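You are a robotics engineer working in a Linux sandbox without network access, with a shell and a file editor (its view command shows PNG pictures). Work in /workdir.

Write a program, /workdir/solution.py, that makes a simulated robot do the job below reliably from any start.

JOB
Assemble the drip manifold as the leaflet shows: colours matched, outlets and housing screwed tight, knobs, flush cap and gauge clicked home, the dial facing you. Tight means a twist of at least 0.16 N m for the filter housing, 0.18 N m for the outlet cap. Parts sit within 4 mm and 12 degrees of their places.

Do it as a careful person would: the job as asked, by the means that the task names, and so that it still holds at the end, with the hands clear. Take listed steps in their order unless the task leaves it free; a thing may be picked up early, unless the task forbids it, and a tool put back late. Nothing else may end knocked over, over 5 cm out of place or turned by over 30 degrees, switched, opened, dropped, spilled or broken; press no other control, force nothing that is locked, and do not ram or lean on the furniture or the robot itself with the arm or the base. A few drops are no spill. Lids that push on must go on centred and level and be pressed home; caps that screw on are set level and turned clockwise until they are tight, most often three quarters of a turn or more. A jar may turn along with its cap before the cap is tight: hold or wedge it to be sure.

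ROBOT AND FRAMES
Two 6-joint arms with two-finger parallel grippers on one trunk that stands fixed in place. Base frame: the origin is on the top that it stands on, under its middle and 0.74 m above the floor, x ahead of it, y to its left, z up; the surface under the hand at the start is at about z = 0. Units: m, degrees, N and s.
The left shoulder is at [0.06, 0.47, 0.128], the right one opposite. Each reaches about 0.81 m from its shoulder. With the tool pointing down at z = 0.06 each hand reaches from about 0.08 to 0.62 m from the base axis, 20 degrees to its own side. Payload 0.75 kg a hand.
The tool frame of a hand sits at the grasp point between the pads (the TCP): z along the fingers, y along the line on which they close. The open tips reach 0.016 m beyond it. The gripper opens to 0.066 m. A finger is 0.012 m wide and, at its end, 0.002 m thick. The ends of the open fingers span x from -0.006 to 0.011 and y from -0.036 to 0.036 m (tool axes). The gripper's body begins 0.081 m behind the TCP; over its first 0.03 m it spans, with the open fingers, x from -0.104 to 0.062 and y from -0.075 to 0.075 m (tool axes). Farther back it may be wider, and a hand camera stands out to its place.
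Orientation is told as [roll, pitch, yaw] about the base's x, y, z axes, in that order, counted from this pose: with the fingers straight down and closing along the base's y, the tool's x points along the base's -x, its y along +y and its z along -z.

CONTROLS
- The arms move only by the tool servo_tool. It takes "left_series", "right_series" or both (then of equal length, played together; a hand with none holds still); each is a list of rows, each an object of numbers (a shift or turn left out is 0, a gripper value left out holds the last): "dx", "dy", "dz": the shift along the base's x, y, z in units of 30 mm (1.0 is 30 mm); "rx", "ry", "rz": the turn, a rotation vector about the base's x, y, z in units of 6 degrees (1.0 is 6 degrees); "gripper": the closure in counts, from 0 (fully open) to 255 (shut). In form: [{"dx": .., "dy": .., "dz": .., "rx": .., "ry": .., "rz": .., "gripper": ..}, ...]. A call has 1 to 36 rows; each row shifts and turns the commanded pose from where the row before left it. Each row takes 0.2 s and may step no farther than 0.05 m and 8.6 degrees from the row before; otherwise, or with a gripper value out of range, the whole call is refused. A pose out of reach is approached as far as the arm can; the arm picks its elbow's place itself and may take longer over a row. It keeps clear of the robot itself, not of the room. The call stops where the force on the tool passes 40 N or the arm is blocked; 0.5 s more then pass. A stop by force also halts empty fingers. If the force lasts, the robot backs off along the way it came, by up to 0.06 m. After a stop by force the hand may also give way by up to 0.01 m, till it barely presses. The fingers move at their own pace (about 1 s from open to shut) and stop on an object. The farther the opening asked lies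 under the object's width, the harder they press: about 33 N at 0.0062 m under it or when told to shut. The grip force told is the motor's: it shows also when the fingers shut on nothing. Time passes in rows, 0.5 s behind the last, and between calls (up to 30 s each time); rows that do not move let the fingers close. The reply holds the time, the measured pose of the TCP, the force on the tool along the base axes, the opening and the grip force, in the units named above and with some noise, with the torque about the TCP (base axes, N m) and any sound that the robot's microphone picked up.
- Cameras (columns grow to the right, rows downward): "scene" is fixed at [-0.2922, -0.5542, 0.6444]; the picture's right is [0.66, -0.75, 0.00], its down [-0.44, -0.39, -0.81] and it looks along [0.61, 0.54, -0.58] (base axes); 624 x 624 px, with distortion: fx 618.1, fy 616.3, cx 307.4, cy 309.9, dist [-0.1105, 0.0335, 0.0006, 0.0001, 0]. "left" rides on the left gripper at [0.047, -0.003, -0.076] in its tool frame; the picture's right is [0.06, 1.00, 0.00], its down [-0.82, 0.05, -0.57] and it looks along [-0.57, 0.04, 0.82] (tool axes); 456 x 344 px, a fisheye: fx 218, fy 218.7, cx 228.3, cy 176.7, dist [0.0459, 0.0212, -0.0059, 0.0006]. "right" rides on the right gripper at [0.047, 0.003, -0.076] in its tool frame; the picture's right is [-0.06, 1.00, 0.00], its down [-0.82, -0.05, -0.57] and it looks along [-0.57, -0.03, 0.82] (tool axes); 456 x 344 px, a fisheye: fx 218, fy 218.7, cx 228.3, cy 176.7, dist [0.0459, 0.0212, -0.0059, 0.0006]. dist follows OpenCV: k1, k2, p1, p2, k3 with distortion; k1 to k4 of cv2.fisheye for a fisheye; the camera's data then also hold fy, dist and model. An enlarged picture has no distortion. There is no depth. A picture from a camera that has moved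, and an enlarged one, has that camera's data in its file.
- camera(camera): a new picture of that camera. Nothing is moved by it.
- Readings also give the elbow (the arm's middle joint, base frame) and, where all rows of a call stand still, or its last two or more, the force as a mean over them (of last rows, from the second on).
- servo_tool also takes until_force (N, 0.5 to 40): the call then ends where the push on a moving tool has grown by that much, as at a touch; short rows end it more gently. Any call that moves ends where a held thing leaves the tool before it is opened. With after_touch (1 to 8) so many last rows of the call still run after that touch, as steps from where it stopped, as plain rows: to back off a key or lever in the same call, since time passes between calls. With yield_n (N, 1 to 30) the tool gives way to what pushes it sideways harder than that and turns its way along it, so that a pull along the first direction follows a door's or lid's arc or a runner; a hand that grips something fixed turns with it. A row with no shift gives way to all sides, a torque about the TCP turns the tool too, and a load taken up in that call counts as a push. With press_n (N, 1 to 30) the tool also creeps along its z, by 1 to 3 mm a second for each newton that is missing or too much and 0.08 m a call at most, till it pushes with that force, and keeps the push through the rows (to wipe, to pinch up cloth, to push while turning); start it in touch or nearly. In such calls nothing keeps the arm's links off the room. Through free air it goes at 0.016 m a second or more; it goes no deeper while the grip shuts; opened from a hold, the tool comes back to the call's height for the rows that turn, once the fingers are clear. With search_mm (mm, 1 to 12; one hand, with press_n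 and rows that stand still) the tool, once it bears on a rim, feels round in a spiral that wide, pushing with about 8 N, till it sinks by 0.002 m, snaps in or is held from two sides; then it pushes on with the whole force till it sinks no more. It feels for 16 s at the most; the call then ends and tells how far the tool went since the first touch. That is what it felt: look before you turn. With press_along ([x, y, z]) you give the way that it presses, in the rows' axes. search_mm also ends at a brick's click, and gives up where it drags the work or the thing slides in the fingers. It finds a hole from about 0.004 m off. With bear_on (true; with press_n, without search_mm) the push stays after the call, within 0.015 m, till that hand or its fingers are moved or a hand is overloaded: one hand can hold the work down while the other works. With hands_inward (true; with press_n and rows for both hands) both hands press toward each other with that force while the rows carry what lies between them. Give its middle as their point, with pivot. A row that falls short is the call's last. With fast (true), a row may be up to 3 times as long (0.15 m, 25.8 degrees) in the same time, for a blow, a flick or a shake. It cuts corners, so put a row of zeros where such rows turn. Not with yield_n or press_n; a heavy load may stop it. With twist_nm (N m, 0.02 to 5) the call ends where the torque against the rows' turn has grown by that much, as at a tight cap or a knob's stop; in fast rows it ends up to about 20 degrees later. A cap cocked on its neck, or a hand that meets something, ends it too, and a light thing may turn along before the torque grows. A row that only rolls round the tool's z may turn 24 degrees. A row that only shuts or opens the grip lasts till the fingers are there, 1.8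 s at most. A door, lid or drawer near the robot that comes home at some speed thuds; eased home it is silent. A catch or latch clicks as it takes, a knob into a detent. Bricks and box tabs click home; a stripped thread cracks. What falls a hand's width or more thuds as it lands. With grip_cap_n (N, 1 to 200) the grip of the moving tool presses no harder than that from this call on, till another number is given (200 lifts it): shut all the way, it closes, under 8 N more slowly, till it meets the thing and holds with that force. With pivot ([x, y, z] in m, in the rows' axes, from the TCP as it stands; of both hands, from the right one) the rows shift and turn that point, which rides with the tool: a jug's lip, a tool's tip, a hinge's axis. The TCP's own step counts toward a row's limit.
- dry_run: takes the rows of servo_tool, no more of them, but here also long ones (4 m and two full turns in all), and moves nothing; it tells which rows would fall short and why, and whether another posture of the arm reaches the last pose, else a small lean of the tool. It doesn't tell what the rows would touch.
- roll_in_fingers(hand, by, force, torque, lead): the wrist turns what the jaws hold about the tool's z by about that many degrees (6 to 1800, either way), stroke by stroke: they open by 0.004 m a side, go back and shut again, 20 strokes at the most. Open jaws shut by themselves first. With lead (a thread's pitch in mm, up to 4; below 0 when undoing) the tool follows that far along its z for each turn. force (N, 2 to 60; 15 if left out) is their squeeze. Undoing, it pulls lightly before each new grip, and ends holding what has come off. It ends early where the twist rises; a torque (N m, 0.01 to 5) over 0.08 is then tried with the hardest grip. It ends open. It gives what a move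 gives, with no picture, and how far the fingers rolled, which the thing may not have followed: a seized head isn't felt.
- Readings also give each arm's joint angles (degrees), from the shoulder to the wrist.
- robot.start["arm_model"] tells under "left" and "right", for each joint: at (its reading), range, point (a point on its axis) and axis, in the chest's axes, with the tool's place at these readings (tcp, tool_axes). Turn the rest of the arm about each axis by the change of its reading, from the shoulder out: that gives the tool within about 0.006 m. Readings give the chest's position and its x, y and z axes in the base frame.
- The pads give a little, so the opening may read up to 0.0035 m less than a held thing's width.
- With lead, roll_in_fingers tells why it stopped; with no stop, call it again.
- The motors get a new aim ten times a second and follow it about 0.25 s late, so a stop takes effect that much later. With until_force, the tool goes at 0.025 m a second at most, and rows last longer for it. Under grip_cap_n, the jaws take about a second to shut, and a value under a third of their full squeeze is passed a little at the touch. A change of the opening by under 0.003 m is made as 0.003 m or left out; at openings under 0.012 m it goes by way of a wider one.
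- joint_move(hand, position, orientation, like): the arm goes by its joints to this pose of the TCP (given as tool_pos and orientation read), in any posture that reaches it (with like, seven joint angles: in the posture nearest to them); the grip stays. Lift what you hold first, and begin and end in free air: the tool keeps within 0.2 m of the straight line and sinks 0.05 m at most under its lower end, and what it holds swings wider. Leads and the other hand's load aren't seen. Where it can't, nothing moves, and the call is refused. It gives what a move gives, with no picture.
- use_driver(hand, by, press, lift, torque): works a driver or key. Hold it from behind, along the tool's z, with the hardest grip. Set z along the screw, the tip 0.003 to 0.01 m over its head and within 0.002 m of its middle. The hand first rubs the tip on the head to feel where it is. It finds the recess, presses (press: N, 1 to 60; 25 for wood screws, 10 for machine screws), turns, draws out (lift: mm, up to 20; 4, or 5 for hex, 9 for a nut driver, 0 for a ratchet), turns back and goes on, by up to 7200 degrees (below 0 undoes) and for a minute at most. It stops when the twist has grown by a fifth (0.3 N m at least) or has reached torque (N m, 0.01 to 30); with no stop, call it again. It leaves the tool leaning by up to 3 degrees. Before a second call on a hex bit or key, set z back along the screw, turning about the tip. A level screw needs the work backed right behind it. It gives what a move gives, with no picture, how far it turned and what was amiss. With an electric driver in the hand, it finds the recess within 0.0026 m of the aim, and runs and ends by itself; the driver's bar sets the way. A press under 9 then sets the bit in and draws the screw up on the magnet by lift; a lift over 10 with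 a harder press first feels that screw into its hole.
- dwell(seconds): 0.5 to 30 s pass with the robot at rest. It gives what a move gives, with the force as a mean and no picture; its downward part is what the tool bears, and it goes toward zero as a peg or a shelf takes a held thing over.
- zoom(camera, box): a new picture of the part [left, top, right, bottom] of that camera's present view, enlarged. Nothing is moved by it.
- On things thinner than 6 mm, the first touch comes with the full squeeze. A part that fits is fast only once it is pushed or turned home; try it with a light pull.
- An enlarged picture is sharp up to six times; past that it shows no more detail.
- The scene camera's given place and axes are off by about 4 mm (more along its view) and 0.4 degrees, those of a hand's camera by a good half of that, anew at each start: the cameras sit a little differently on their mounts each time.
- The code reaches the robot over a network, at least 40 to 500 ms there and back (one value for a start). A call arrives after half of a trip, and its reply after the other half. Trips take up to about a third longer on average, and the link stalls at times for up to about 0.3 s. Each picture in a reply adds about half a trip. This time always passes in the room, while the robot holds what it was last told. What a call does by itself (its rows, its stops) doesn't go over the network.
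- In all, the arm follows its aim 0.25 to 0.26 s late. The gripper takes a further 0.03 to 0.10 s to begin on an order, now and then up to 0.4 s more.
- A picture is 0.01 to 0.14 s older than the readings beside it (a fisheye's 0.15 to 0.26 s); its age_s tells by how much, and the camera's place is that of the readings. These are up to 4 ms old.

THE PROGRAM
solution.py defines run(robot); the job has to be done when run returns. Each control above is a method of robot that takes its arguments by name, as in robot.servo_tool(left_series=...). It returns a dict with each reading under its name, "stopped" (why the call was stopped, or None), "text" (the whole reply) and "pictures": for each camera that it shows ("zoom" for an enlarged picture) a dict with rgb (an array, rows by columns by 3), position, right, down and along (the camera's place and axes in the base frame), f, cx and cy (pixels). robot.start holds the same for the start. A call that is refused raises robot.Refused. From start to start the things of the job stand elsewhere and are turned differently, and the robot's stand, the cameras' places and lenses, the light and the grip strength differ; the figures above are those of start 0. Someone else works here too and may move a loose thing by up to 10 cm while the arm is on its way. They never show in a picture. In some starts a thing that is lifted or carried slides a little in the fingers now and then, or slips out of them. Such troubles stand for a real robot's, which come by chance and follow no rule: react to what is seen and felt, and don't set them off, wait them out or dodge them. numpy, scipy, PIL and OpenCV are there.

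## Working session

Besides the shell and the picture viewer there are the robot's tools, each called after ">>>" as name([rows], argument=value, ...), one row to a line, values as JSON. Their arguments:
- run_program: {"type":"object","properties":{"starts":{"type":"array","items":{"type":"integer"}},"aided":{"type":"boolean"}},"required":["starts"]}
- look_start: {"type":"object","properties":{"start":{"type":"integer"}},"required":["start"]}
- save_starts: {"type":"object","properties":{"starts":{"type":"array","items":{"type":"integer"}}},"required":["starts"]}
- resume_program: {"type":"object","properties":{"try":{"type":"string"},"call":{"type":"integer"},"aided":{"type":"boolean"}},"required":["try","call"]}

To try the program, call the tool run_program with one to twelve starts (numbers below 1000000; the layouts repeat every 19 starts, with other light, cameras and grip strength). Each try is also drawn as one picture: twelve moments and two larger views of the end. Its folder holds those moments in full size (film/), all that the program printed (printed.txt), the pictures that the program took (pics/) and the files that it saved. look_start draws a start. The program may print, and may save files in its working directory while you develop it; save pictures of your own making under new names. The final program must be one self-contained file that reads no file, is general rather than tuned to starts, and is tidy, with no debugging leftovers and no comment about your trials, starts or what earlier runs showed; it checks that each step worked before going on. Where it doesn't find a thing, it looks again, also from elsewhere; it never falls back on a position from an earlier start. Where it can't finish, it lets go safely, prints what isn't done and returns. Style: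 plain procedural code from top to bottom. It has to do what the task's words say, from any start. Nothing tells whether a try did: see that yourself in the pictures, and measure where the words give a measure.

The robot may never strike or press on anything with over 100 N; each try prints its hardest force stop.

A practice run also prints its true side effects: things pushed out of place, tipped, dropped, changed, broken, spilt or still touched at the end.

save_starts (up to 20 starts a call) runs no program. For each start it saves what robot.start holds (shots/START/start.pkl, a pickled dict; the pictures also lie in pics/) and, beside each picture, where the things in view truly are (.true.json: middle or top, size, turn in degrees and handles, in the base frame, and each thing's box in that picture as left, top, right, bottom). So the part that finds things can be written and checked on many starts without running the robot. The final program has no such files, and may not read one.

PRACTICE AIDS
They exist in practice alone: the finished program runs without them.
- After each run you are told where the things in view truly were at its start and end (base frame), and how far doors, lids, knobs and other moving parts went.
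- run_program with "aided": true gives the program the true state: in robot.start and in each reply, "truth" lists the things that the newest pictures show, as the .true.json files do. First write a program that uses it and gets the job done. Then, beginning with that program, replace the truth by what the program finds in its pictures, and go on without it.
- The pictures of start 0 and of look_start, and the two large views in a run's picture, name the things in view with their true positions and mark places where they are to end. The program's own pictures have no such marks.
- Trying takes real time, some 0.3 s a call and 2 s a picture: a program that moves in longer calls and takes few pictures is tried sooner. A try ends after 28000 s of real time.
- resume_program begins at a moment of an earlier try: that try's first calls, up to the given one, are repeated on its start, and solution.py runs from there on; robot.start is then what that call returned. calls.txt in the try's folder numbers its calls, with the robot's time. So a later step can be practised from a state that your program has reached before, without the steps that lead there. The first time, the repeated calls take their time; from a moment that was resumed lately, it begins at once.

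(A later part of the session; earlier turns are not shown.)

```bash
cd /workdir; cat src/s6_find.py src/sa_survey.py
```

```text
# ---------------------------------------------------------------- finding things

PALETTE = dict(COLOURS, table=TABLE, board=BOARD, wood=WOOD, brass=BRASS, white=WHITE, clear=CLEAR)
SORTS = list(PALETTE) + ['black', 'unseen']


def chroma(colours):
    logs = np.log(np.asarray(colours, np.float32) + 8)
    return logs[..., ::2] - logs[..., 1:2]


def sorts_of(colours):
    """The number, in SORTS, of each colour."""
    sorts = ((chroma(colours)[..., None, :] - chroma(list(PALETTE.values()))) ** 2).sum(-1).argmin(-1)
    return np.where(np.max(colours, -1) < 58, SORTS.index('black'), sorts)


def over_table(points):
    return (abs(points[..., 1]) < 0.56) & (points[..., 0] > -0.08) & (points[..., 0] < 0.68)


def sort_pixels(arm, pic):
    """Sorts a picture's pixels by colour. The table's colour makes up for the light and the camera's cast."""
    if 'sorts' not in pic:
        pixels = np.argwhere(~pic['hidden'][::6, ::6])[:, ::-1] * 6
        colours = softened(pic)[pixels[:, 1], pixels[:, 0]][over_table(at_height(pic, pixels, 0))]
        tones = chroma(colours)
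        greenish = (norm(tones - chroma(TABLE / arm.gain), axis=1) < 0.15) & (colours[:, 1] > 60)
        if greenish.sum() > 200:
            arm.gain = TABLE / np.median(colours[greenish], axis=0)
        pic['sorts'] = np.where(pic['hidden'], SORTS.index('unseen'), sorts_of(softened(pic) * arm.gain))
    return pic['sorts']


def vivid(arm, pic):
    """For each of the four colours, the pixels of its hue, even where white print thins it."""
    sort_pixels(arm, pic)
    tones, hues = chroma(softened(pic) * arm.gain), unit(chroma(list(COLOURS.values())))
    return (unit(tones) @ hues.T > 0.92) & ((norm(tones, axis=2) > 0.3) & ~pic['hidden'])[..., None]


AKIN = np.eye(len(SORTS))
for one, other in (('white', 'clear'), ('white', 'board'), ('brass', 'wood'), ('orange', 'wood'), ('blue', 'clear'),
                   ('green', 'black'), ('blue', 'black'), ('red', 'black'), ('clear', 'white'), ('wood', 'board'),
                   ('red', 'wood'), ('red', 'orange'), ('wood', 'orange'), ('wood', 'brass'), ('table', 'white')):
    AKIN[SORTS.index(one), SORTS.index(other)] = 0.6
CUBE = np.array([(x, y, z) for x in (-1, 1) for y in (-1, 1) for z in (-1, 1)])


def likeness(pic, shape, pose):
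    """How well the sorted pixels agree with a shape at a pose, and how much of the shape is in view."""
    solids = placed(shape, inv(pic['pose']) @ pose)
    corners = np.vstack([carry(solid.frame, CUBE) for solid in solids])
    if corners[:, 2].min() < 0.01:
        return 0.0, 0.0
    corners = np.clip(project(pic, corners), -200, 650)
    low, size = corners.min(0), np.ptp(corners, axis=0) + 1
    low, size = low - 0.12 * size.min(), size + 0.24 * size.min()
    pixels = low + size * np.indices((30, 30)).reshape(2, -1).T / 29
    seen = in_view(pic, pixels, 0)
    if seen.sum() < 50:
        return 0.0, 0.0
    which = cast(solids, rays(pic, pixels), np.zeros(3))[2]
    inside = which[seen] >= 0
    if inside.sum() < 10:
        return 0.0, 0.0
    u, v = np.minimum(pixels[seen].round().astype(int), np.array(pic['sorts'].shape[::-1]) - 1).T
    found, wanted = pic['sorts'][v, u], sorts_of([solid.colour for solid in shape])
    agreeing = AKIN[wanted[which[seen]], found][inside].sum()
    stray = (found[~inside, None] == wanted[wanted != SORTS.index('table')]).any(1).sum()
    return agreeing / (inside.sum() + stray), inside.sum() / (which >= 0).sum()


def resting(shape, pose):
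    """The pose, raised or lowered until the shape just touches the table."""
    lows = [solid.frame[2, 3] - abs(solid.frame[2, 2]) - (norm if solid.round else np.sum)(abs(solid.frame[2, :2]))
            for solid in placed(shape, pose)]
    return shifted(z=-min(lows)) @ pose


# For each kind of thing: the colours that it is sought by, and the tilts in which it can rest, the usual one first.
KINDS = {'knob': (['white'], (0, 90)), 'insert': (list(COLOURS), (0, 75, 180)), 'cap': (['black'], (0, 90)),
         'screen': (['white', 'clear'], (0, 90)), 'housing': (['clear', 'white'], (96, 0)),
         'flush cap': (['brass'], (0, 90)), 'gauge': (['brass', 'white'], (-90,)), 'marker': (list(COLOURS), (90,)),
         'stand': (['wood'], (0,)), 'rack': (['wood'], (0,))}
ROUND = ('knob', 'insert', 'cap', 'screen', 'housing', 'flush cap')


def new_thing(kind, colour, pose, base=None):
    """A thing's pose is told from the arm that holds it, else from the base that it sits in, else from the robot."""
    return Record(kind=kind, colour=colour, shape=part_shape(kind, colour), pose=pose, arm=None, base=base, trust=1.0,
                  moves=0)


def is_loose(thing):
    return not (thing.arm or thing.base)


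def is_upright(pose):
    return pose[2, 2] > 0.9


def is_on_end(thing):
    return thing.kind in ROUND and abs(thing.pose[2, 2]) > 0.9


def middle_of(job, thing):
    points = shape_points(thing.shape)
    return carry(pose_of(job, thing), (points.min(0) + points.max(0)) / 2)


def guesses_for(pic, sort, pixel, area):
    """Things, in each way that they can rest, whose parts of that colour would show as this patch."""
    for kind, (sought_by, tilts) in KINDS.items():
        if sort not in sought_by:
            continue
        colour = sort if sort in COLOURS else None
        shape = part_shape(kind, colour)
        own = [solid for solid in shape if AKIN[sorts_of(solid.colour), SORTS.index(sort)]]
        sizes = np.array([np.sort(norm(solid.frame[:3, :3], axis=0))[1:].prod() * 4 for solid in own])
        middle = np.average([solid.frame[:3, 3] for solid in own], axis=0, weights=sizes)
        for tilt in tilts:
            yaws = range(0, 180, 20) if sort == 'wood' else [0] if tilt in (0, 180) else range(0, 360, 30)
            poses = [resting(shape, turned(z=yaw * DEG) @ turned(y=tilt * DEG)) for yaw in yaws]
            spot = at_height(pic, pixel, carry(poses[0], middle)[2])
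            if 0.12 < area * (norm(spot - pic['pose'][:3, 3]) / pic['f']) ** 2 / sizes.sum() < 2.6:
                poses = [shifted(*spot - carry(pose, middle)) @ pose for pose in poses]
                yield new_thing(kind, colour, max(poses, key=lambda pose: likeness(pic, shape, pose)[0]))


def climb(job, pics, thing, sizes=(1, 0.5, 0.25)):
    """Slides and turns a thing on the table, in ever smaller steps, while its likeness in some pictures grows."""
    def score(pose):
        return sum(likeness(pic, thing.shape, pose)[0] for pic in pics)

    best, steps = score(thing.pose), np.vstack([np.eye(3), -np.eye(3)])
    for size in sizes:
        for x, y, yaw in (steps[steps[:, 2] == 0] if is_on_end(thing) else steps) * size * (4 * MM, 4 * MM, 10 * DEG):
            move = shifted(x, y) @ turned_about(shifted(*middle_of(job, thing)), yaw)
            for _ in range(4):
                value = score(move @ thing.pose)
                if value <= best:
                    break
                best, thing.pose = value, move @ thing.pose
    return best


def blot_out(pic, solids, margin):
    """Marks as unseen what some solids cover."""
    grid = np.indices(pic['sorts'].shape)[::-1, 1::3, 1::3]
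    if 'rays' not in pic:
        pic['rays'] = rays(pic, grid.reshape(2, -1).T)
    covered = cast(placed(solids, inv(pic['pose'])), pic['rays'], np.zeros(3))[2] >= 0
    covered = cv2.resize(covered.reshape(grid.shape[1:]).astype(np.uint8), pic['sorts'].shape[::-1])
    pic['hidden'] = pic['hidden'] | (cv2.dilate(covered, np.ones((2 * margin + 1,) * 2, np.uint8)) > 0)


def bare_table(job, arm, pic):
    """A picture's sorted pixels, with everything marked as unseen that can't be a loose thing."""
    pic = dict(pic, sorts=sort_pixels(arm, pic))
    pixels = np.moveaxis(np.indices(pic['sorts'].shape)[::-1], 0, -1)
    pic['hidden'] = cv2.dilate(pic['hidden'].astype(np.uint8), np.ones((13, 13), np.uint8)) > 0
    pic['hidden'] |= ~over_table(at_height(pic, pixels, 0.01))
    seated = [solid for thing in job.things if not is_loose(thing) for solid in placed(thing.shape, pose_of(job, thing))]
    blot_out(pic, placed(job.manifold, true_board(job.errors)) + job.fixtures + seated, 4)
    return pic


def candidates_in(job, pic, sorts=('wood', 'brass', 'black', 'white', 'clear', *COLOURS)):
    """Things that the coloured patches of a picture may be."""
    found = []
    for sort in sorts:
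        mask = ((pic['sorts'] == SORTS.index(sort)) & ~pic['hidden']).astype(np.uint8)
        _, _, stats, centres = cv2.connectedComponentsWithStats(cv2.morphologyEx(mask, cv2.MORPH_OPEN, np.ones((3, 3))))
        for area, centre in zip(stats[1:, cv2.CC_STAT_AREA], centres[1:]):
            guesses = [(likeness(pic, guess.shape, guess.pose)[0], guess) for guess in guesses_for(pic, sort, centre, area)]
            found += [guess for value, guess in sorted(guesses, key=lambda pair: -pair[0])[:4] if value > 0.25]
    for guess in found:
        climb(job, [pic], guess)
    return found


def trust_in(job, pic, thing):
    """A thing's likeness, weighed by how closely and fully it is seen, by its size and by how usual its tilt is."""
    value, seen = likeness(pic, thing.shape, thing.pose)
    grain = norm(middle_of(job, thing) - pic['pose'][:3, 3]) / pic['f'] / MM
    usual = abs(thing.pose[2, 2] - np.cos(KINDS[thing.kind][1][0] * DEG)) < 0.3
    size = norm(np.ptp(shape_points(thing.shape), axis=0))
    if value < 0.45 or seen < 0.6:
        return 0.0
    return value + 0.12 * usual + 0.15 * np.log(size / 0.035) - 0.4 * (1 - seen) - 0.15 * max(grain - 0.5, 0)


def overlap(one, other):
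    """Whether two loose things would have to be in the same space."""
    solids = placed(one.shape, one.pose), placed(other.shape, other.pose)
    cores = [np.vstack([carry(solid.frame, 0.4 * CUBE) for solid in own]) for own in solids]
    return clearance(cores[0], solids[1]) < 0 or clearance(cores[1], solids[0]) < 0


def scan(job, arm, pic):
    """Brings the list of loose things up to date with a picture."""
    pic = bare_table(job, arm, pic)
    doubted = []
    for thing in [thing for thing in job.things if is_loose(thing)]:
        if likeness(pic, thing.shape, thing.pose)[1] > 0.6:
            again = new_thing(thing.kind, thing.colour, thing.pose)
            if climb(job, [pic], again) > 0.6 and thing.trust > max(0.7, trust_in(job, pic, again) - 0.1):
                blot_out(pic, placed(again.shape, again.pose), 2)
            else:
                doubted.append((thing, again))
    found, accepted = candidates_in(job, pic) + [again for _, again in doubted], []
    while found:
        for guess in found:
            guess.trust = trust_in(job, pic, guess)
        found = sorted([guess for guess in found if guess.trust > 0.4], key=lambda guess: guess.trust)
        if found:
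            accepted.append(found.pop())
            blot_out(pic, placed(accepted[-1].shape, accepted[-1].pose), 2)
            found = [guess for guess in found if not overlap(guess, accepted[-1])]
    for thing, again in doubted:
        value, seen = likeness(pic, again.shape, again.pose)
        if value < 0.25 and seen > 0.6 and thing.kind not in ('stand', 'rack'):
            DEV.log('gone', thing.kind, thing.pose[:3, 3])  #D
            job.things.remove(thing)
    for guess in accepted:
        take_in(job, guess)


def take_in(job, guess):
    """Adds a finding to the known things, unless a better one stands against it."""
    rivals = [thing for thing in job.things if is_loose(thing) and overlap(thing, guess)]
    if any(thing.trust > guess.trust for thing in rivals):
        return
    same = [thing for thing in rivals if (thing.kind, thing.colour) == (guess.kind, guess.colour)][:1]
    job.things = [thing for thing in job.things if thing not in rivals or thing in same]
    if same:
        unturned = is_on_end(guess) and guess.pose[:3, 2] @ same[0].pose[:3, 2] > 0.9
        same[0].pose = moved_to(same[0].pose, guess.pose[:3, 3]) if unturned else guess.pose
        same[0].trust = guess.trust
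    else:
        job.things.append(guess)


def refine(job, pic, thing, shift=3.0):
    """Lays a resting thing's edges on the picture's. Tells how well they match."""
    pose = pose_of(job, thing)
    level = inv(pose) @ shifted(*middle_of(job, thing))
    doubt = spread((shift, shift, 1.5), (0.7, 0.7, 0.01 if is_on_end(thing) else 6), level)
    fit = find_shape(pic, thing.shape, pose, backdrop_for(job, thing), doubt)
    DEV.keep(pic)  #D
    if fit.match > 0.3:
        thing.pose = thing.pose @ from_twist(fit.twist)
    return fit.match
# ---------------------------------------------------------------- getting to know the table

# Views for the left hand, mirrored for the right: x, y, z (m), yaw and lean (degrees).
BOARD_VIEWS = [(0.33, 0.03, 0.22, 0, 0), (0.38, 0.12, 0.19, -90, 0), (0.32, 0.1, 0.18, -45, 25), (0.36, 0.1, 0.19, 50, 0)]
SPARE_VIEWS = [(0.38, 0.08, 0.2, 0, 0), (0.28, 0.05, 0.22, -20, 10), (0.36, 0.2, 0.22, -30, 0)]
TABLE_VIEWS = [(0.5, 0.35, 0.2, 0, 0), (0.35, 0.35, 0.2, 0, -5), (0.25, 0.3, 0.2, 0, -15), (0.26, 0.09, 0.2, 0, -5),
               (0.15, 0.17, 0.21, -10, -24)]


def view_from(job, arm, x, y, z, yaw, lean):
    make_way(job, arm)
    travel(job, arm, within_reach(arm, pointing((x, y * arm.side, z), yaw * arm.side * DEG, lean * DEG)), 0.066)
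    pic = take_picture(job, arm)
    DEV.case(job, arm, pic, 'view')  #D
    return pic


def find_labels(job, arm, pic):
    """Finds the manifold roughly, by its row of four coloured labels, and reads their colours."""
    masks = np.dstack([vivid(arm, pic), sort_pixels(arm, pic) == SORTS.index('board')]).astype(np.float32)
    cell, best = 0.004, (0, None, None)
    grid = np.moveaxis(np.mgrid[0.15:0.6:cell, -0.5:0.45:cell, BOARD_TOP * MM:1:1], 0, -1)[:, :, 0]
    for yaw in np.arange(-24, 25, 2) * DEG:
        u, v = np.moveaxis(pixels_of(pic, carry(turned(z=yaw), grid)).astype(np.float32), -1, 0)
        shares = np.array([cv2.blur(cv2.remap(mask, u, v, cv2.INTER_NEAREST), (13, 5)) for mask in masks.transpose(2, 0, 1)])
        labels = np.array([np.roll(shares[:-1], round(-y * MM / cell), 2) for y in LINES])
        beside = sum(np.roll(shares[-1], round(-y * MM / cell), 1) for y in (PORT_Y, FILTER_Y))
        score = np.sqrt(labels.max(0).clip(0)).sum(0) + np.sqrt(labels.max(1).clip(0)).sum(0) + beside
        row, column = np.unravel_index(score.argmax(), score.shape)
        if score[row, column] > best[0]:
            origin = carry(turned(z=yaw), grid[row, column] - (LABEL_X * MM, 0, 0))
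            best = score[row, column], np.r_[origin[:2], yaw], labels[:, :, row, column]
    _, pose, shares = best
    DEV.log('labels', pose, shares.max(1), shares.argmax(1))  #D
    if pose is None or shares.max(1).min() < 0.15 or len(set(shares.argmax(1))) < len(LINES):
        return False
    job.labels = [list(COLOURS)[number] for number in shares.argmax(1)]
    job.manifold = manifold_shape(job.labels)
    job.errors[:3] = pose
    job.doubt[:3], job.doubt[:, :3] = 0, 0
    job.doubt[:3, :3] = np.diag([0.02, 0.02, 4 * DEG]) ** 2
    return True


def find_leaflet(job, views):
    """The leaflet behind the manifold: the leaning sheet that best covers the white pixels and none of the table's."""
    eyes, along, white = [], [], []
    for arm, pic in views:
        pixels = np.indices(pic['hidden'].shape)[::-1, ::5, ::5].reshape(2, -1).T
        sorts, spots = sort_pixels(arm, pic)[pixels[:, 1], pixels[:, 0]], at_height(pic, pixels, 0)
        telling = (sorts == SORTS.index('white')) & (abs(spots[:, 1]) < 0.5) & (spots[:, 0] < 0.8)
        telling = (telling | (sorts == SORTS.index('table'))) & (spots[:, 0] > job.errors[0] + 0.075)
        along.append(spots[telling] - pic['pose'][:3, 3])
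        eyes.append(np.tile(pic['pose'][:3, 3], (telling.sum(), 1)))
        white.append(sorts[telling] == SORTS.index('white'))
    eyes, along, white = np.vstack(eyes), np.vstack(along), np.concatenate(white)

    def sheet(values):
        x, y, yaw, tilt = values * (0.01, 0.01, DEG, 3 * DEG)
        return true_board(job.errors) @ shifted(0.12 + x, y - 0.05) @ turned(z=yaw) @ turned(y=30 * DEG + tilt)

    def misfit(values):
        back = inv(sheet(values))
        eye, ray = carry(back, eyes), along @ back[:3, :3].T
        hit = eye - ray * (eye[:, :1] / np.maximum(ray[:, :1], 1e-6))
        inside = np.minimum(0.213 - abs(hit[:, 1]), 0.15 - abs(hit[:, 2] - 0.15))
        return np.tanh(inside / 0.003) @ np.where(white, -1, 1) + values @ values

    pose = sheet(minimize(misfit, np.zeros(4), method='Powell', options={'xtol': 0.02}).x)
    DEV.log('leaflet', pose[:3, 3], np.arccos(pose[2, 2]) / DEG)  #D
    prop = placed([box(WHITE, 50, 250, -220, 220, 0, 60)], shifted(*pose[:3, 3]) @ turned(z=heading(pose[:, 0])))
    return placed([box(WHITE, -3, 5, -220, 220, 0, 300)], pose) + prop


def find_rack(job, views):
    """The markers' rack: the long wooden block that best agrees with all pictures. Its x points away from the robot."""
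    pics = [bare_table(job, arm, pic) for arm, pic in views]
    racks = [guess for pic in pics for guess in candidates_in(job, pic, ['wood']) if guess.kind == 'rack']
    if not racks:
        return None
    rack = max(racks, key=lambda guess: sum(np.prod(likeness(pic, guess.shape, guess.pose)) for pic in pics))
    pics = [pic for pic in pics if likeness(pic, rack.shape, rack.pose)[1] > 0.3]
    rack.trust = 1 + climb(job, pics, rack, (3, 2, 1, 0.5, 0.25)) / max(len(pics), 1)
    rack.pose = rack.pose @ turned(z=np.pi * (rack.pose[0, 0] < 0))
    return rack


def find_markers(job, rack):
    """Looks at the markers' faces from the robot's side, for their colours and their exact places."""
    arm = min(job.arms, key=lambda arm: norm(arm.shoulder - rack.pose[:3, 3]))
    markers = [new_thing('marker', 'red', shifted(x * MM, 0, 5 * MM), rack) for x in RACK_SLOTS]
    job.things += markers
    for back, height in ((0.06, 0.2), (0.1, 0.19), (0.02, 0.22)):
        make_way(job, arm)
        travel(job, arm, within_reach(arm, rack.pose @ pointing((-back, 0, height), 0, 10 * DEG)), 0.066)
        pic = take_picture(job, arm)
        climb(job, [bare_table(job, arm, pic)], rack, (2, 1, 0.5))
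        pic = take_picture(job, arm, carry(rack.pose, (0, 0, 0.06)), 0.11)
        refine(job, pic, rack, 4)
        pixels = np.argwhere(~pic['hidden'][::2, ::2])[:, ::-1] * 2
        flags = [placed(marker.shape, inv(pic['pose']) @ pose_of(job, marker))[1] for marker in markers]
        which, hues = cast(flags, rays(pic, pixels), np.zeros(3))[2], vivid(arm, pic)[pixels[:, 1], pixels[:, 0]]
        shares = np.array([hues[which == slot].sum(0) / max((which == slot).sum(), 100) for slot in range(len(markers))])
        DEV.log('markers', shares.max(1), shares.argmax(1))  #D
        if shares.max(1).min() > 0.3 and len(set(shares.argmax(1))) == len(markers):
            for marker, number in zip(markers, shares.argmax(1)):
                marker.colour = list(COLOURS)[number]
                marker.shape = part_shape('marker', marker.colour)
            for marker in markers:
                refine(job, pic, marker)
                DEV.log('marker', marker.colour, to_twist(marker.pose) / np.r_[[MM] * 3, [DEG] * 3])  #D
            DEV.show(pic, 'markers'); DEV.case(job, arm, pic, 'markers')  #D
            return
    raise Trouble('the markers in the rack could not be told apart')


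def survey(job):
    """Calibrates both arms on the manifold and finds everything that is on the table."""
    views = []
    for arm in job.arms:
        sightings = 0
        for view in BOARD_VIEWS + SPARE_VIEWS:
            views.append((arm, view_from(job, arm, *view)))
            if job.labels or find_labels(job, *views[-1]):
                sightings += sight_board(job, *views[-1])
            if sightings == len(BOARD_VIEWS):
                break
        if sightings < 2:
            raise Trouble('the manifold was not found')
        views += [(arm, view_from(job, arm, *view)) for view in TABLE_VIEWS]
    for arm, pic in views:
        place_picture(job, arm, pic)
    job.fixtures = own_parts(job) + find_leaflet(job, views)
    rack = find_rack(job, views)
    if not rack:
        raise Trouble('the rack with the markers was not found')
    job.things.append(rack)
    find_markers(job, rack)
    for arm, pic in views:
        scan(job, arm, pic)
    DEV.things(job)  #D


def own_parts(job):
    """The robot's post and the feet of its arms."""
    post = [rod(GREY, 54, 0, 50), rod(BLACK, 44, 50, 125)]
    post += placed([rod(BLACK, 26, 0, 400)], shifted(z=0.1) @ turned(y=-20 * DEG))
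    return post + [solid for arm in job.arms
                   for solid in placed([rod(BLACK, 110, 0, 25), rod(BLACK, 75, 25, 170)], shifted(*arm.shoulder[:2]))]


def new_job(robot):
    robot = Rec(robot)  #D
    start = robot.start
    return Record(robot=robot, reply=start, heard='', arms=[new_arm(start, hand) for hand in HANDS],
                           errors=np.zeros(45), doubt=np.diag(np.r_[1, 1, 1, ARM_DOUBT, ARM_DOUBT] ** 2),
                           labels=None, manifold=None, board=Record(), things=[], fixtures=[], places=[], last_seen=np.zeros(3))
```

```bash
cd /workdir; cat dev/t16.py dev/t19.py dev/hooks.py exp/common.py; cat v.sh
```

```text
from t14 import *
import solution
for s in map(int,sys.argv[1:]):
    V=list(views(s)); job=V[0][0]; job.board=Record(); job.things=[]
    job.fixtures=own_parts(job)+find_leaflet(job,[(a,p) for _,a,p in V]); rack=find_rack(job,[(a,p) for _,a,p in V]); job.things=[rack]+[new_thing('marker',c,shifted(x*MM,0,.005),rack) for x,c in zip((-69,-23,23,69),('blue','green','red','orange'))]
    for _,arm,pic in V: scan(job,arm,pic)
    out=[]
    def note(plan,star): out.append('%s%s/%.0f/%.0f/%.0f'%(plan.arm.hand[0],star,tilt_of(plan.start@plan.grasp)/DEG,plan.tilt/DEG,plan.cost))
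    def mo(job,plan,place):
        t=plan.thing; note(plan,''); t.base=job.board; t.pose=place.frame=inv(true_board(job.errors))@plan.end; place.thing=t
        place.done=t.kind in ROUND or abs(heading(place.frame[:,0]))<.2
        if place.twist: plan.arm.grasp,plan.arm.width=plan.grasp,plan.width; out.append('(%.0f)'%(np.ptp(free_turn(plan.arm,obstacles(job,t),plan.end,plan.grasp,hand_points(plan.width+.011)))/DEG))
        if t.kind=='gauge': out.append('(yaw %.0f room %.0f)'%(heading(place.frame[:,0])/DEG,plan.room/MM))
    def gr(job,plan): note(plan,'*'); plan.thing.pose=plan.end; plan.thing.trust=1
    solution.mount=mo; solution.grip=gr; solution.lift=solution.set_down=solution.recover=lambda *a:0; solution.look_for=lambda *a:out.append('LOOK'); t0=time.time()
    for p in leaflet_steps(job):
        out.append('|'+p.kind[:3])
        if not fill(job,p): out.append('FAIL')
    print(s,round(time.time()-t0),' '.join(out))
from t14 import *
import solution
s=int(sys.argv[1])
V=list(views(s)); job=V[0][0]; job.board=Record(); job.things=[]
job.fixtures=own_parts(job)+find_leaflet(job,[(a,p) for _,a,p in V]); rack=find_rack(job,[(a,p) for _,a,p in V]); job.things=[rack]
for _,arm,pic in V: scan(job,arm,pic)
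print([(t.kind,t.pose[:2,3].round(2),round(t.trust,2)) for t in job.things if t.kind in('cap','gauge','stand')])
g=[t for t in job.things if t.kind=='gauge'][0]; arm=job.arms[0]
if s==0:
    so=obstacles(job,g)
    for w,gr in grasps_of(g):
        tool=above_table(g.pose@gr)
        if tilt_of(tool)<50*DEG: print(round(w*1e3),round(tilt_of(tool)/DEG),(joints_for(arm,tool)/DEG).round(),in_range(arm,tool,.02),round(room_for(arm,so,tool,hand_points(w+.012))*1e3,1))
else:
    P=leaflet_steps(job)
    for p in P[:15]: job.things.append(new_thing(p.kind,p.colour,p.frame,job.board))
    so=obstacles(job,g); F=seat_of(job,P[15])
    for yaw in (60,75,90,105,120,135,150):
        for w,gr in grasps_of(g):
            tool=F@turned(z=yaw*DEG)@gr
            if w>.04 and 25*DEG<tilt_of(tool)<55*DEG and tilt_of(g.pose@gr)<67*DEG and abs(joints_for(arm,tool)[5])<170*DEG: print(yaw,round(tilt_of(tool)/DEG),(joints_for(arm,tool)/DEG).round(),in_range(arm,tool,.023,BENT),round(room_for(arm,so,tool,hand_points(w+.011))*1e3,1))
import pickle, numpy as np, cv2, time, os
def mk(*a): return DEV.Solid(*a)
def mr(): return DEV.Record()
class P(pickle.Pickler):
    def reducer_override(s,o): return (mk,tuple(o)) if type(o).__name__=='Solid' else (mr,(),vars(o)) if type(o).__name__=='Record' else NotImplemented
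class Dev:
    n=0; on=False; last=None; ims=[]; f=None; rob=None; k=0
    def log(s,*a):
        if not s.on: return
        if s.f is None: s.f=open('dev.txt','w')
        t=[(np.array2string(np.asarray(x,float),precision=2,suppress_small=True,max_line_width=300) if isinstance(x,(np.ndarray,list)) and np.asarray(x).dtype.kind in 'fi' else f'{x:.2f}' if isinstance(x,float) else str(x)) for x in a]
        s.f.write(f'#{s.calls()} '+' '.join(t)+'\n'); s.f.flush()
    def things(s,job): s.log('things',' '.join(f"{t.colour or ''} {t.kind}{t.pose[:2,3].round(2)}/{np.degrees(np.arccos(np.clip(t.pose[2,2],-1,1))):.0f}/{t.trust:.2f}" for t in job.things if not t.base))
    def state(s,job,arm,tag,*a):
        r=job.reply; h=arm.hand; s.log(tag,*a,'t',r['clock'],'F',np.array(r.get(h+'_mean force',r[h+'_ft_force'])),'T',np.array(r[h+'_wrist_torque']),'open',r[h+'_opening']*1e3,r[h+'_grip_force'])
    def calls(s): return s.n
    def overlay(s,pic,uv,good): pic['_ov']=(uv,good)
    def keep(s,pic): pic.setdefault('_ovs',[]).append(pic.pop('_ov',(np.zeros((0,2)),np.zeros(0,bool))))
    def draw(s,pic):
        if '_ov' in pic: s.keep(pic)
        im=np.clip(pic['rgb'].astype(np.float32)*1.25,0,255).astype(np.uint8)
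        for uv,good in pic.get('_ovs',[]):
            for p,g in zip(uv,good):
                if abs(p).max()<2000: cv2.circle(im,(int(round(p[0])),int(round(p[1]))),0 if g else 1,(0,255,0) if g else (255,0,255),-1)
        return im
    def show(s,pic,tag):
        if not s.on: return
        os.makedirs('ov',exist_ok=True); s.k+=1
        cv2.imwrite(f'ov/{pic.get("_n",0):04d}_{tag.replace(" ","_")}.jpg',s.draw(pic)[...,::-1],[1,88])
    def case(s,job,arm,pic,tag,**kw):
        if not s.on: return
        d={k:v for k,v in vars(job).items() if k!='robot'}; p={k:v for k,v in pic.items() if k not in('rays','sorts','_ovs','_ov','hidden')}; p['soft']={}
        os.makedirs('cases',exist_ok=True); f=open(f'cases/{pic.get("_n",0):04d}_{tag.replace(" ","_")}.pkl','wb'); P(f).dump((d,arm,p,kw)); f.close()
    def checkpoint(s,job,tag):
        if not s.on: return
        d={k:v for k,v in vars(job).items() if k!='robot'}
        os.makedirs('cp',exist_ok=True); f=open(f'cp/{s.n}.pkl','wb'); P(f).dump(d); f.close(); s.log('CHECKPOINT',tag,'t',round(time.time()-s.t0),'cpu',round(time.process_time()))
DEV=Dev(); DEV.t0=time.time()
class Rec:
    def __init__(s,robot,n=0):
        s.r=robot; s.start=robot.start; s.Refused=robot.Refused; s.f=open('log.pkl','wb'); DEV.n=n; DEV.on=True; s._w('start',{},robot.start)
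    def _w(s,n,kw,r):
        r=dict(r)
        if 'pictures' in r: r['pictures']={c:{k:(v if k!='rgb' else None) for k,v in p.items()} for c,p in r['pictures'].items()}
        r.pop('scene',0); r.pop('left',0); r.pop('right',0); r.pop('zoom',0)
        pickle.dump((n,kw,r),s.f); s.f.flush()
    def __getattr__(s,n):
        fn=getattr(s.r,n)
        def g(**kw):
            try: r=fn(**kw)
            except s.Refused as e:
                DEV.log('REFUSED',n,e); raise
            DEV.n+=1; s._w(n,kw,r)
            for p in r.get('pictures',{}).values(): p['_n']=DEV.n
            return r
        return g
import pickle, json, glob, os
DEV.Solid=Solid; DEV.Record=Record
def dev_start(): return int(os.getcwd().split('start')[-1].split('_')[0])
def dev_resume(robot,run,call):
    job=Record(**pickle.load(open(glob.glob(f'/workdir/runs/{run:03d}_start{dev_start()}/cp/{call}.pkl')[0],'rb'))); job.robot=Rec(robot,call); return job
#!/bin/bash
# v.sh run [skip] [cols] [width]
d=$(ls -d /workdir/runs/$1* | head -1)
grep -v ' step want' $d/dev.txt | cut -c1-${W:-300}
python /workdir/tmp/mont.py /workdir/tmp/a.png ${3:-4} ${4:-340} $(ls $d/ov/* | tail -n +$((${2:-0}+1)) | head -${N:-16})
```

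```bash
cd /workdir; cat src/s2_vision.py; cat build.py; cat dev/off.py | head -60; ls shots | head -30
```

```text
# ---------------------------------------------------------------- cameras

def project(pic, points):
    """Pixels of points that are given in the camera's frame."""
    points = np.asarray(points, float)
    if pic.get('model') == 'fisheye':
        off_axis = norm(points[..., :2], axis=-1) + 1e-12
        angle = np.arctan2(off_axis, points[..., 2])
        scale = angle * np.polyval([*pic['dist'][::-1], 1], angle ** 2) / off_axis
    else:
        scale = 1 / np.maximum(points[..., 2], 1e-4)
    return points[..., :2] * scale[..., None] * (pic['f'], pic.get('fy', pic['f'])) + (pic['cx'], pic['cy'])


def rays(pic, pixels):
    """Unit rays through pixels, in the camera's frame."""
    flat = (np.asarray(pixels, float) - (pic['cx'], pic['cy'])) / (pic['f'], pic.get('fy', pic['f']))
    if pic.get('model') != 'fisheye':
        return unit(np.concatenate([flat, np.ones_like(flat[..., :1])], -1))
    angle = bent = norm(flat, axis=-1, keepdims=True) + 1e-12
    for _ in range(8):
        angle = bent / np.polyval([*pic['dist'][::-1], 1], angle ** 2)
    return np.concatenate([flat / bent * np.sin(angle), np.cos(angle)], -1)


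def pixels_of(pic, points):
    return project(pic, carry(inv(pic['pose']), points))


def at_height(pic, pixels, z):
    """Where the rays through pixels meet a level plane."""
    eye, along = pic['pose'][:3, 3], rays(pic, pixels) @ pic['pose'][:3, :3].T
    return eye + along * ((z - eye[2]) / np.minimum(along[..., 2:], -1e-3))


def in_view(pic, pixels, margin=4):
    """Which pixels lie in the picture and beside the fingers."""
    height, width = pic['hidden'].shape
    inside = (pixels >= margin).all(-1) & (pixels < (width - margin, height - margin)).all(-1)
    u, v = np.clip(pixels.round().astype(int), 0, (width - 1, height - 1)).T
    return inside & ~pic['hidden'][v, u].T


def softened(pic, stride=1):
    """The picture, blurred for reading it at every so many pixels."""
    if stride not in pic['soft']:
        pic['soft'][stride] = cv2.GaussianBlur(pic['rgb'].astype(np.float32), (0, 0), 0.8 * stride)
    return pic['soft'][stride]


def colours_at(pic, pixels, stride=1):
    u, v = np.moveaxis(pixels.astype(np.float32), -1, 0)
    return cv2.remap(softened(pic, stride), u, v, cv2.INTER_LINEAR, borderMode=cv2.BORDER_REPLICATE)


def contrast(step, mean):
    """A step of colour as one of brightness and two of hue. Shadows hardly change the hue, so it counts for more."""
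    return step / (mean + 20) @ np.array([[1 / 3, 2.1, -1.2], [1 / 3, -2.1, -1.2], [1 / 3, 0, 2.4]], np.float32)


def along_step(found, wanted):
    """How much of a contrast is the wanted one. A slight step of brightness may be reversed by a shadow."""
    parts = found * unit(wanted)
    reversible = (abs(wanted[..., 0]) < 0.5) & (parts[..., 0] < 0)
    return parts.sum(-1) - 1.7 * parts[..., 0] * reversible


# ---------------------------------------------------------------- shapes and their edges

# A solid is the unit cylinder or the unit cube, mapped by its frame. Edges to be matched: t(op), b(ottom), s(ides).
Solid = namedtuple('Solid', 'round frame colour edges')


def rod(colour, radius, z0, z1, edges='', x=0, y=0):
    frame = shifted(x * MM, y * MM, (z0 + z1) / 2 * MM) @ np.diag([radius * MM, radius * MM, (z1 - z0) / 2 * MM, 1])
    return Solid(True, frame, np.array(colour, float), edges)


def box(colour, x0, x1, y0, y1, z0, z1, edges=''):
    low, high = np.array([x0, y0, z0]) * MM, np.array([x1, y1, z1]) * MM
    return Solid(False, shifted(*(low + high) / 2) @ np.diag([*(high - low) / 2, 1]), np.array(colour, float), edges)


def placed(shape, pose):
    return [solid._replace(frame=pose @ solid.frame) for solid in shape]


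def cast(solids, along, up):
    """Depth, shaded colour and number of the solid that each ray from the origin meets."""
    depth, colour, which = np.full(len(along), 9.0), np.zeros((len(along), 3)), np.full(len(along), -1)
    for number, solid in enumerate(solids):
        middle = solid.frame[:3, 3]
        beyond = middle @ middle - (solid.frame[:3, :3] ** 2).sum()
        near = np.flatnonzero(along @ middle > np.sqrt(beyond)) if beyond > 0 else np.arange(len(along))
        if not len(near):
            continue
        back = inv(solid.frame)
        eye, ray = back[:3, 3], along[near] @ back[:3, :3].T + 1e-12
        enter, leave = (-np.sign(ray) - eye) / ray, (np.sign(ray) - eye) / ray
        if solid.round:
            a, b = (ray[:, :2] ** 2).sum(1), ray[:, :2] @ eye[:2]
            square = b * b - a * (eye[:2] @ eye[:2] - 1)
            root = np.sqrt(np.maximum(square, 0))
            enter[:, 0] = enter[:, 1] = np.where(square > 0, (-b - root) / a, 9)
            leave[:, 0] = leave[:, 1] = (root - b) / a
        face, far = enter.argmax(1), enter.max(1)
        hit = (far < leave.min(1)) & (far > 0) & (far < depth[near])
        near, far, ray, face = near[hit], far[hit], ray[hit], face[hit]
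        normal = -np.sign(ray) * np.eye(3)[face]
        if solid.round:
            normal[face < 2, :2] = (eye + ray * far[:, None])[face < 2, :2]
        depth[near], which[near] = far, number
        colour[near] = solid.colour * (0.72 + 0.28 * unit(normal @ back[:3, :3]) @ up)[:, None]
    return depth, colour, which


def outline(solid, per_radian):
    """Points along a solid's edges as seen from the origin, and the edges' directions, on the unit solid."""
    counts = norm(solid.frame[:3, :3], axis=0) * per_radian / max(norm(solid.frame[:3, 3]), 0.05)
    points, tangents, lines = [np.zeros((0, 3))], [np.zeros((0, 3))], []
    for z, name in ((1, 't'), (-1, 'b')):
        if name in solid.edges and solid.round:
            around = np.linspace(0, 2 * np.pi, int(np.clip(6.3 * counts[0], 10, 160)), endpoint=False)
            points.append(np.c_[np.cos(around), np.sin(around), np.full(len(around), z)])
            tangents.append(np.c_[-np.sin(around), np.cos(around), 0 * around])
        elif name in solid.edges:
            lines += [((0, -1, z), 0), ((0, 1, z), 0), ((-1, 0, z), 1), ((1, 0, z), 1)]
    if 's' in solid.edges and solid.round:
        eye = inv(solid.frame)[:2, 3]
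        if norm(eye) > 1.2:
            sides = heading(eye) + np.arccos(1 / norm(eye)) * np.array([-1, 1])
            lines += [((np.cos(side), np.sin(side), 0), 2) for side in sides]
    elif 's' in solid.edges:
        lines += [((x, y, 0), 2) for x in (-1, 1) for y in (-1, 1)]
    for middle, axis in lines:
        count = int(np.clip(2 * counts[axis], 2, 120))
        tangents.append(np.tile(np.eye(3)[axis], (count, 1)))
        points.append(middle + tangents[-1] * ((np.arange(count)[:, None] + 0.5) / count * 2 - 1))
    return np.vstack(points), np.vstack(tangents)


def normals_of(pic, points, tangents):
    along = unit(project(pic, points + 1e-4 * unit(tangents)) - project(pic, points))
    return np.c_[-along[:, 1], along[:, 0]]


def visible_edges(pic, shape, pose, backdrop, spacing=4):
    """The edges that the picture should show: points in the shape's frame, normals in the picture, colour steps."""
    to_camera = inv(pic['pose'])
    solids = placed(shape, to_camera @ pose)
    outlines = [outline(solid, pic['f'] / spacing) for solid in solids]
    owner = np.concatenate([np.full(len(points), number) for number, (points, _) in enumerate(outlines)])
    points = np.vstack([carry(solid.frame, points) for solid, (points, _) in zip(solids, outlines)])
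    tangents = np.vstack([tangents @ solid.frame[:3, :3].T for solid, (_, tangents) in zip(solids, outlines)])
    keep = (points[:, 2] > 0.02) & in_view(pic, project(pic, points))
    points, tangents, owner = points[keep], tangents[keep], owner[keep]
    pixels, normals = project(pic, points), normals_of(pic, points, tangents)
    beside = rays(pic, np.vstack([pixels + normals * off for off in (0.7, -0.7, 2.2, -2.2)]))
    depth, colour, which = cast(solids + placed(backdrop, to_camera), beside, to_camera[:3, 2])
    depth, colour, which = depth.reshape(4, -1), colour.reshape(4, -1, 3), which.reshape(4, -1)
    steps = contrast(colour[0] - colour[1], colour[:2].mean(0))
    keep = (which[:2] == owner).any(0) & (which[:2] == which[2:]).all(0) & (which >= 0).all(0)
    keep &= (depth[:2].min(0) > norm(points, axis=1) * (1 - 14 / pic['f']) - MM) & (norm(steps, axis=1) > 0.12)
    return Record(points=carry(inv(to_camera @ pose), points[keep]), normals=normals[keep], steps=steps[keep])


def seek_edges(pic, pixels, edges, reach):
    """How far along its normal each edge is found, and how clearly."""
    stride = int(np.ceil(reach / 8))
    offsets = np.arange(-np.ceil(reach / stride) - 2, np.ceil(reach / stride) + 3) * stride
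    grid = pixels[:, None] + edges.normals[:, None] * offsets[:, None]
    sideways = edges.normals[:, None, ::-1] * (1.2, -1.2) * stride
    profile = sum(colours_at(pic, grid + side * sideways, stride) for side in (-1, 0, 1)) / 3
    slope = contrast(profile[:, 2:] - profile[:, :-2], profile[:, 1:-1])
    clarity = along_step(slope, edges.steps[:, None])
    rise = clarity * (profile[:, 1:-1].mean(2) + 20)
    clarity = clarity * np.clip(clarity / (norm(slope, axis=2) + 1e-6), 0, 1) ** 2
    peak = (rise[:, 1:-1] >= rise[:, 2:]) & (rise[:, 1:-1] > rise[:, :-2])
    clarity = np.where(peak, np.minimum(clarity[:, 1:-1], 0.6 * norm(edges.steps, axis=1)[:, None]), 0)
    rows, best = np.arange(len(pixels)), (clarity * np.exp(-0.7 * (offsets[2:-2] / reach) ** 2)).argmax(1)
    before, top, after = rise[rows, best], rise[rows, best + 1], rise[rows, best + 2]
    between = np.clip(0.5 * (before - after) / np.minimum(before - 2 * top + after, -1e-6), -0.5, 0.5)
    return offsets[2:-2][best] + between * stride, np.clip((clarity[rows, best] - 0.025) / 0.1, 0, 1)


def fit_shape(pic, shape, pose, backdrop, doubt, reaches=(8, 6, 4, 3), guess=None):
    """Moves a pose, within its covariance (of a twist in its own frame), until the edges lie on the picture's."""
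    twist = np.zeros(6) if guess is None else to_twist(inv(pose) @ guess)
    prior, to_camera = inv(doubt), inv(pic['pose'])
    for turn, reach in enumerate(reaches):
        if turn % 2 == 0:
            edges = visible_edges(pic, shape, pose @ from_twist(twist), backdrop)
        if len(edges.points) < 10:
            return Record(pose=pose, twist=np.zeros(6), doubt=doubt, match=0.0, count=0, middle=np.zeros(3))
        pixels = pixels_of(pic, carry(pose @ from_twist(twist), edges.points))
        offsets, clarity = seek_edges(pic, pixels, edges, reach)
        found = pixels + edges.normals * offsets[:, None]
        for width in reach * np.array([1, 0.6, 0.4, 0.3]):
            frame = to_camera @ pose @ from_twist(twist)
            points = carry(frame, edges.points)
            pixels = project(pic, points)
            miss = ((found - pixels) * edges.normals).sum(1)
            slopes = np.stack([((project(pic, points + 1e-5 * axis) - pixels) * edges.normals).sum(1) / 1e-5
                               for axis in frame[:3, :3].T], 1)
            slopes = np.c_[slopes, np.cross(edges.points, slopes)]
            weights = clarity / (1 + (miss / width) ** 2) ** 2 / 4
            knowledge = slopes.T @ (slopes * weights[:, None]) + prior
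            step = np.linalg.solve(knowledge, slopes.T @ (weights * miss) - prior @ twist)
            twist = to_twist(from_twist(twist) @ from_twist(step))
    matched = (clarity > 0.05) & (abs(miss) < max(1.5, 0.4 * reach))
    DEV.overlay(pic, pixels, matched)  #D
    return Record(pose=pose @ from_twist(twist), twist=twist, doubt=inv(knowledge), match=matched.mean(),
                           count=int(matched.sum()), middle=edges.points.mean(0))


def best_shift(pic, shape, pose, backdrop, reach, stride=2):
    """The shift in the picture, up to reach pixels, at which a shape's edges match best, and how well they do."""
    edges = visible_edges(pic, shape, pose, backdrop, 2 * stride)
    if len(edges.points) < 10:
        return np.zeros(2), 0.0
    image = softened(pic, stride)
    slopes = np.dstack([contrast(cv2.Sobel(image, -1, *order), image) for order in ((1, 0), (0, 1))]) * (stride / 4)
    count = int(reach / stride)
    span = count * stride
    slopes = np.pad(slopes, ((span, span), (span, span), (0, 0)))
    pixels = pixels_of(pic, carry(pose, edges.points)).round().astype(int)
    some = np.linspace(0, len(pixels) - 1, min(len(pixels), 250)).astype(int)
    score = 0
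    for (u, v), normal, step in zip(pixels[some], edges.normals[some], edges.steps[some]):
        window = slopes[v:v + 2 * span + 1:stride, u:u + 2 * span + 1:stride]
        rise = along_step(window[..., :3] * normal[0] + window[..., 3:] * normal[1], step)
        score = score + np.clip(rise, 0, 0.25) * (rise ** 2 / (np.einsum('ijk,ijk->ij', window, window) + 1e-9)) ** 2
    row, column = np.unravel_index(score.argmax(), score.shape)
    return (np.array([column, row]) - count) * stride, score.max() / len(some)


def find_shape(pic, shape, pose, backdrop, doubt):
    """Fits a shape, after a search for it that is as wide as its covariance calls for."""
    points = visible_edges(pic, shape, pose, backdrop).points
    guess, reaches = pose, (6, 4, 3, 3)
    if len(points) >= 10:
        lever = np.c_[np.eye(3), np.cross(np.eye(3), points.mean(0)).T]
        distance = norm(carry(pose, points.mean(0)) - pic['pose'][:3, 3])
        blur = np.sqrt(np.trace(lever @ doubt @ lever.T) / 2) * pic['f'] / distance
        if blur > 2.5:
            shift, _ = best_shift(pic, shape, pose, backdrop, min(4 * blur, 90), 2 if blur < 14 else 3)
            pixel = pixels_of(pic, carry(pose, points)).mean(0)
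            guess = pic['pose'] @ aligning(rays(pic, pixel), rays(pic, pixel + shift)) @ inv(pic['pose']) @ pose
            reaches = (12, 8, 6, 5, 4, 3)
    return fit_shape(pic, shape, pose, backdrop, doubt, reaches, guess)


def spread(shifts, turns, frame=np.eye(4)):
    """A twist's covariance, from standard deviations (mm, degrees) along the axes of a frame and about them."""
    lever = np.kron(np.eye(2), frame[:3, :3])
    lever[:3, 3:] = np.cross(frame[:3, 3], frame[:3, :3].T).T
    lever = lever * np.r_[np.broadcast_to(shifts, 3) * MM, np.broadcast_to(turns, 3) * DEG]
    return lever @ lever.T

import sys,glob,re
mode=sys.argv[1]; out=sys.argv[2] if len(sys.argv)>2 and sys.argv[2]!='-' else 'solution.py'
src=''.join(open(f).read().rstrip('\n')+'\n\n' for f in sorted(glob.glob('/workdir/src/s*.py')))
lines=[]
for l in src.split('\n'):
    if l.endswith('#D'):
        if mode=='final': continue
    lines.append(l)
src='\n'.join(lines).rstrip('\n')+'\n'
src=re.sub(r'\n{2,}(# -{20,})',r'\n\n\n\1',src)
if mode!='final':
    src=src.replace("import cv2\n","import sys; sys.path.insert(0,'/workdir/dev')\nfrom hooks import DEV, Rec\nimport cv2\n",1)
    for f in sys.argv[3:]: src+='\n'+open(f).read()
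open('/workdir/'+out,'w').write(src)
import sys; sys.path.insert(0,'/workdir'); sys.path.insert(0,'/workdir/dev')
import pickle, json, glob, time, os
from solution import *
DEV.Solid=Solid; DEV.Record=Record; from types import SimpleNamespace
np.set_printoptions(precision=2,suppress=True,linewidth=220)
def truth(s):
    T={}
    for f in glob.glob(f'/workdir/shots/{s%19}/pics/*.true.json'):
        for t in json.load(open(f))['things']: T[(t['name'],tuple(t['centre']))]=t
    return list(T.values())
class Fake:
    def camera(s,camera): return {'pictures':{camera:s.pic}}
def newjob(start):
    job=SimpleNamespace(robot=Fake(),reply=start,arms=[new_arm(start,h) for h in HANDS],errors=np.zeros(45),things=[])
    job.doubt=np.diag(np.r_[.02,.02,.05,ARM_DOUBT,ARM_DOUBT]**2); job.manifold=manifold_shape(list(COLOURS)); return job
def trueboard(s):
    m=[t for t in truth(s) if t['name']=='drip manifold'][0]
    return shifted(*m['centre'])@turned(z=(m['yaw']+90)*DEG)@shifted(.012,.022,-.039)
def mont(ims,cols,out):
    h=max(i.shape[0] for i in ims); w=max(i.shape[1] for i in ims); M=np.zeros((h*((len(ims)+cols-1)//cols),w*cols,3),np.uint8)
    for k,i in enumerate(ims): M[k//cols*h:k//cols*h+i.shape[0],k%cols*w:k%cols*w+i.shape[1]]=i
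    cv2.imwrite(out,M[...,::-1])
def edge_of_mask(im,pic):
    e=cv2.morphologyEx(pic['hidden'].astype(np.uint8),cv2.MORPH_GRADIENT,np.ones((2,2),np.uint8))>0; im[e]=(255,255,0); return im
def case(f):
    d,arm,pic,kw=pickle.load(open(f,'rb')); job=SimpleNamespace(**d); place_picture(job,arm,pic); return job,arm,pic,kw
def verbose(): DEV.log=lambda *a: print(*[np.round(x,2) if isinstance(x,(float,np.ndarray)) else x for x in a])
def sortim(sorts):
    pal=np.array(list(PALETTE.values())+[(0,0,0),(255,0,255)],float); pal[SORTS.index('white')]=(200,200,200)
    return np.clip(pal[sorts]*1.3,0,255).astype(np.uint8)
0
1
10
11
12
13
14
15
16
17
18
2
3
4
5
6
7
8
9
```

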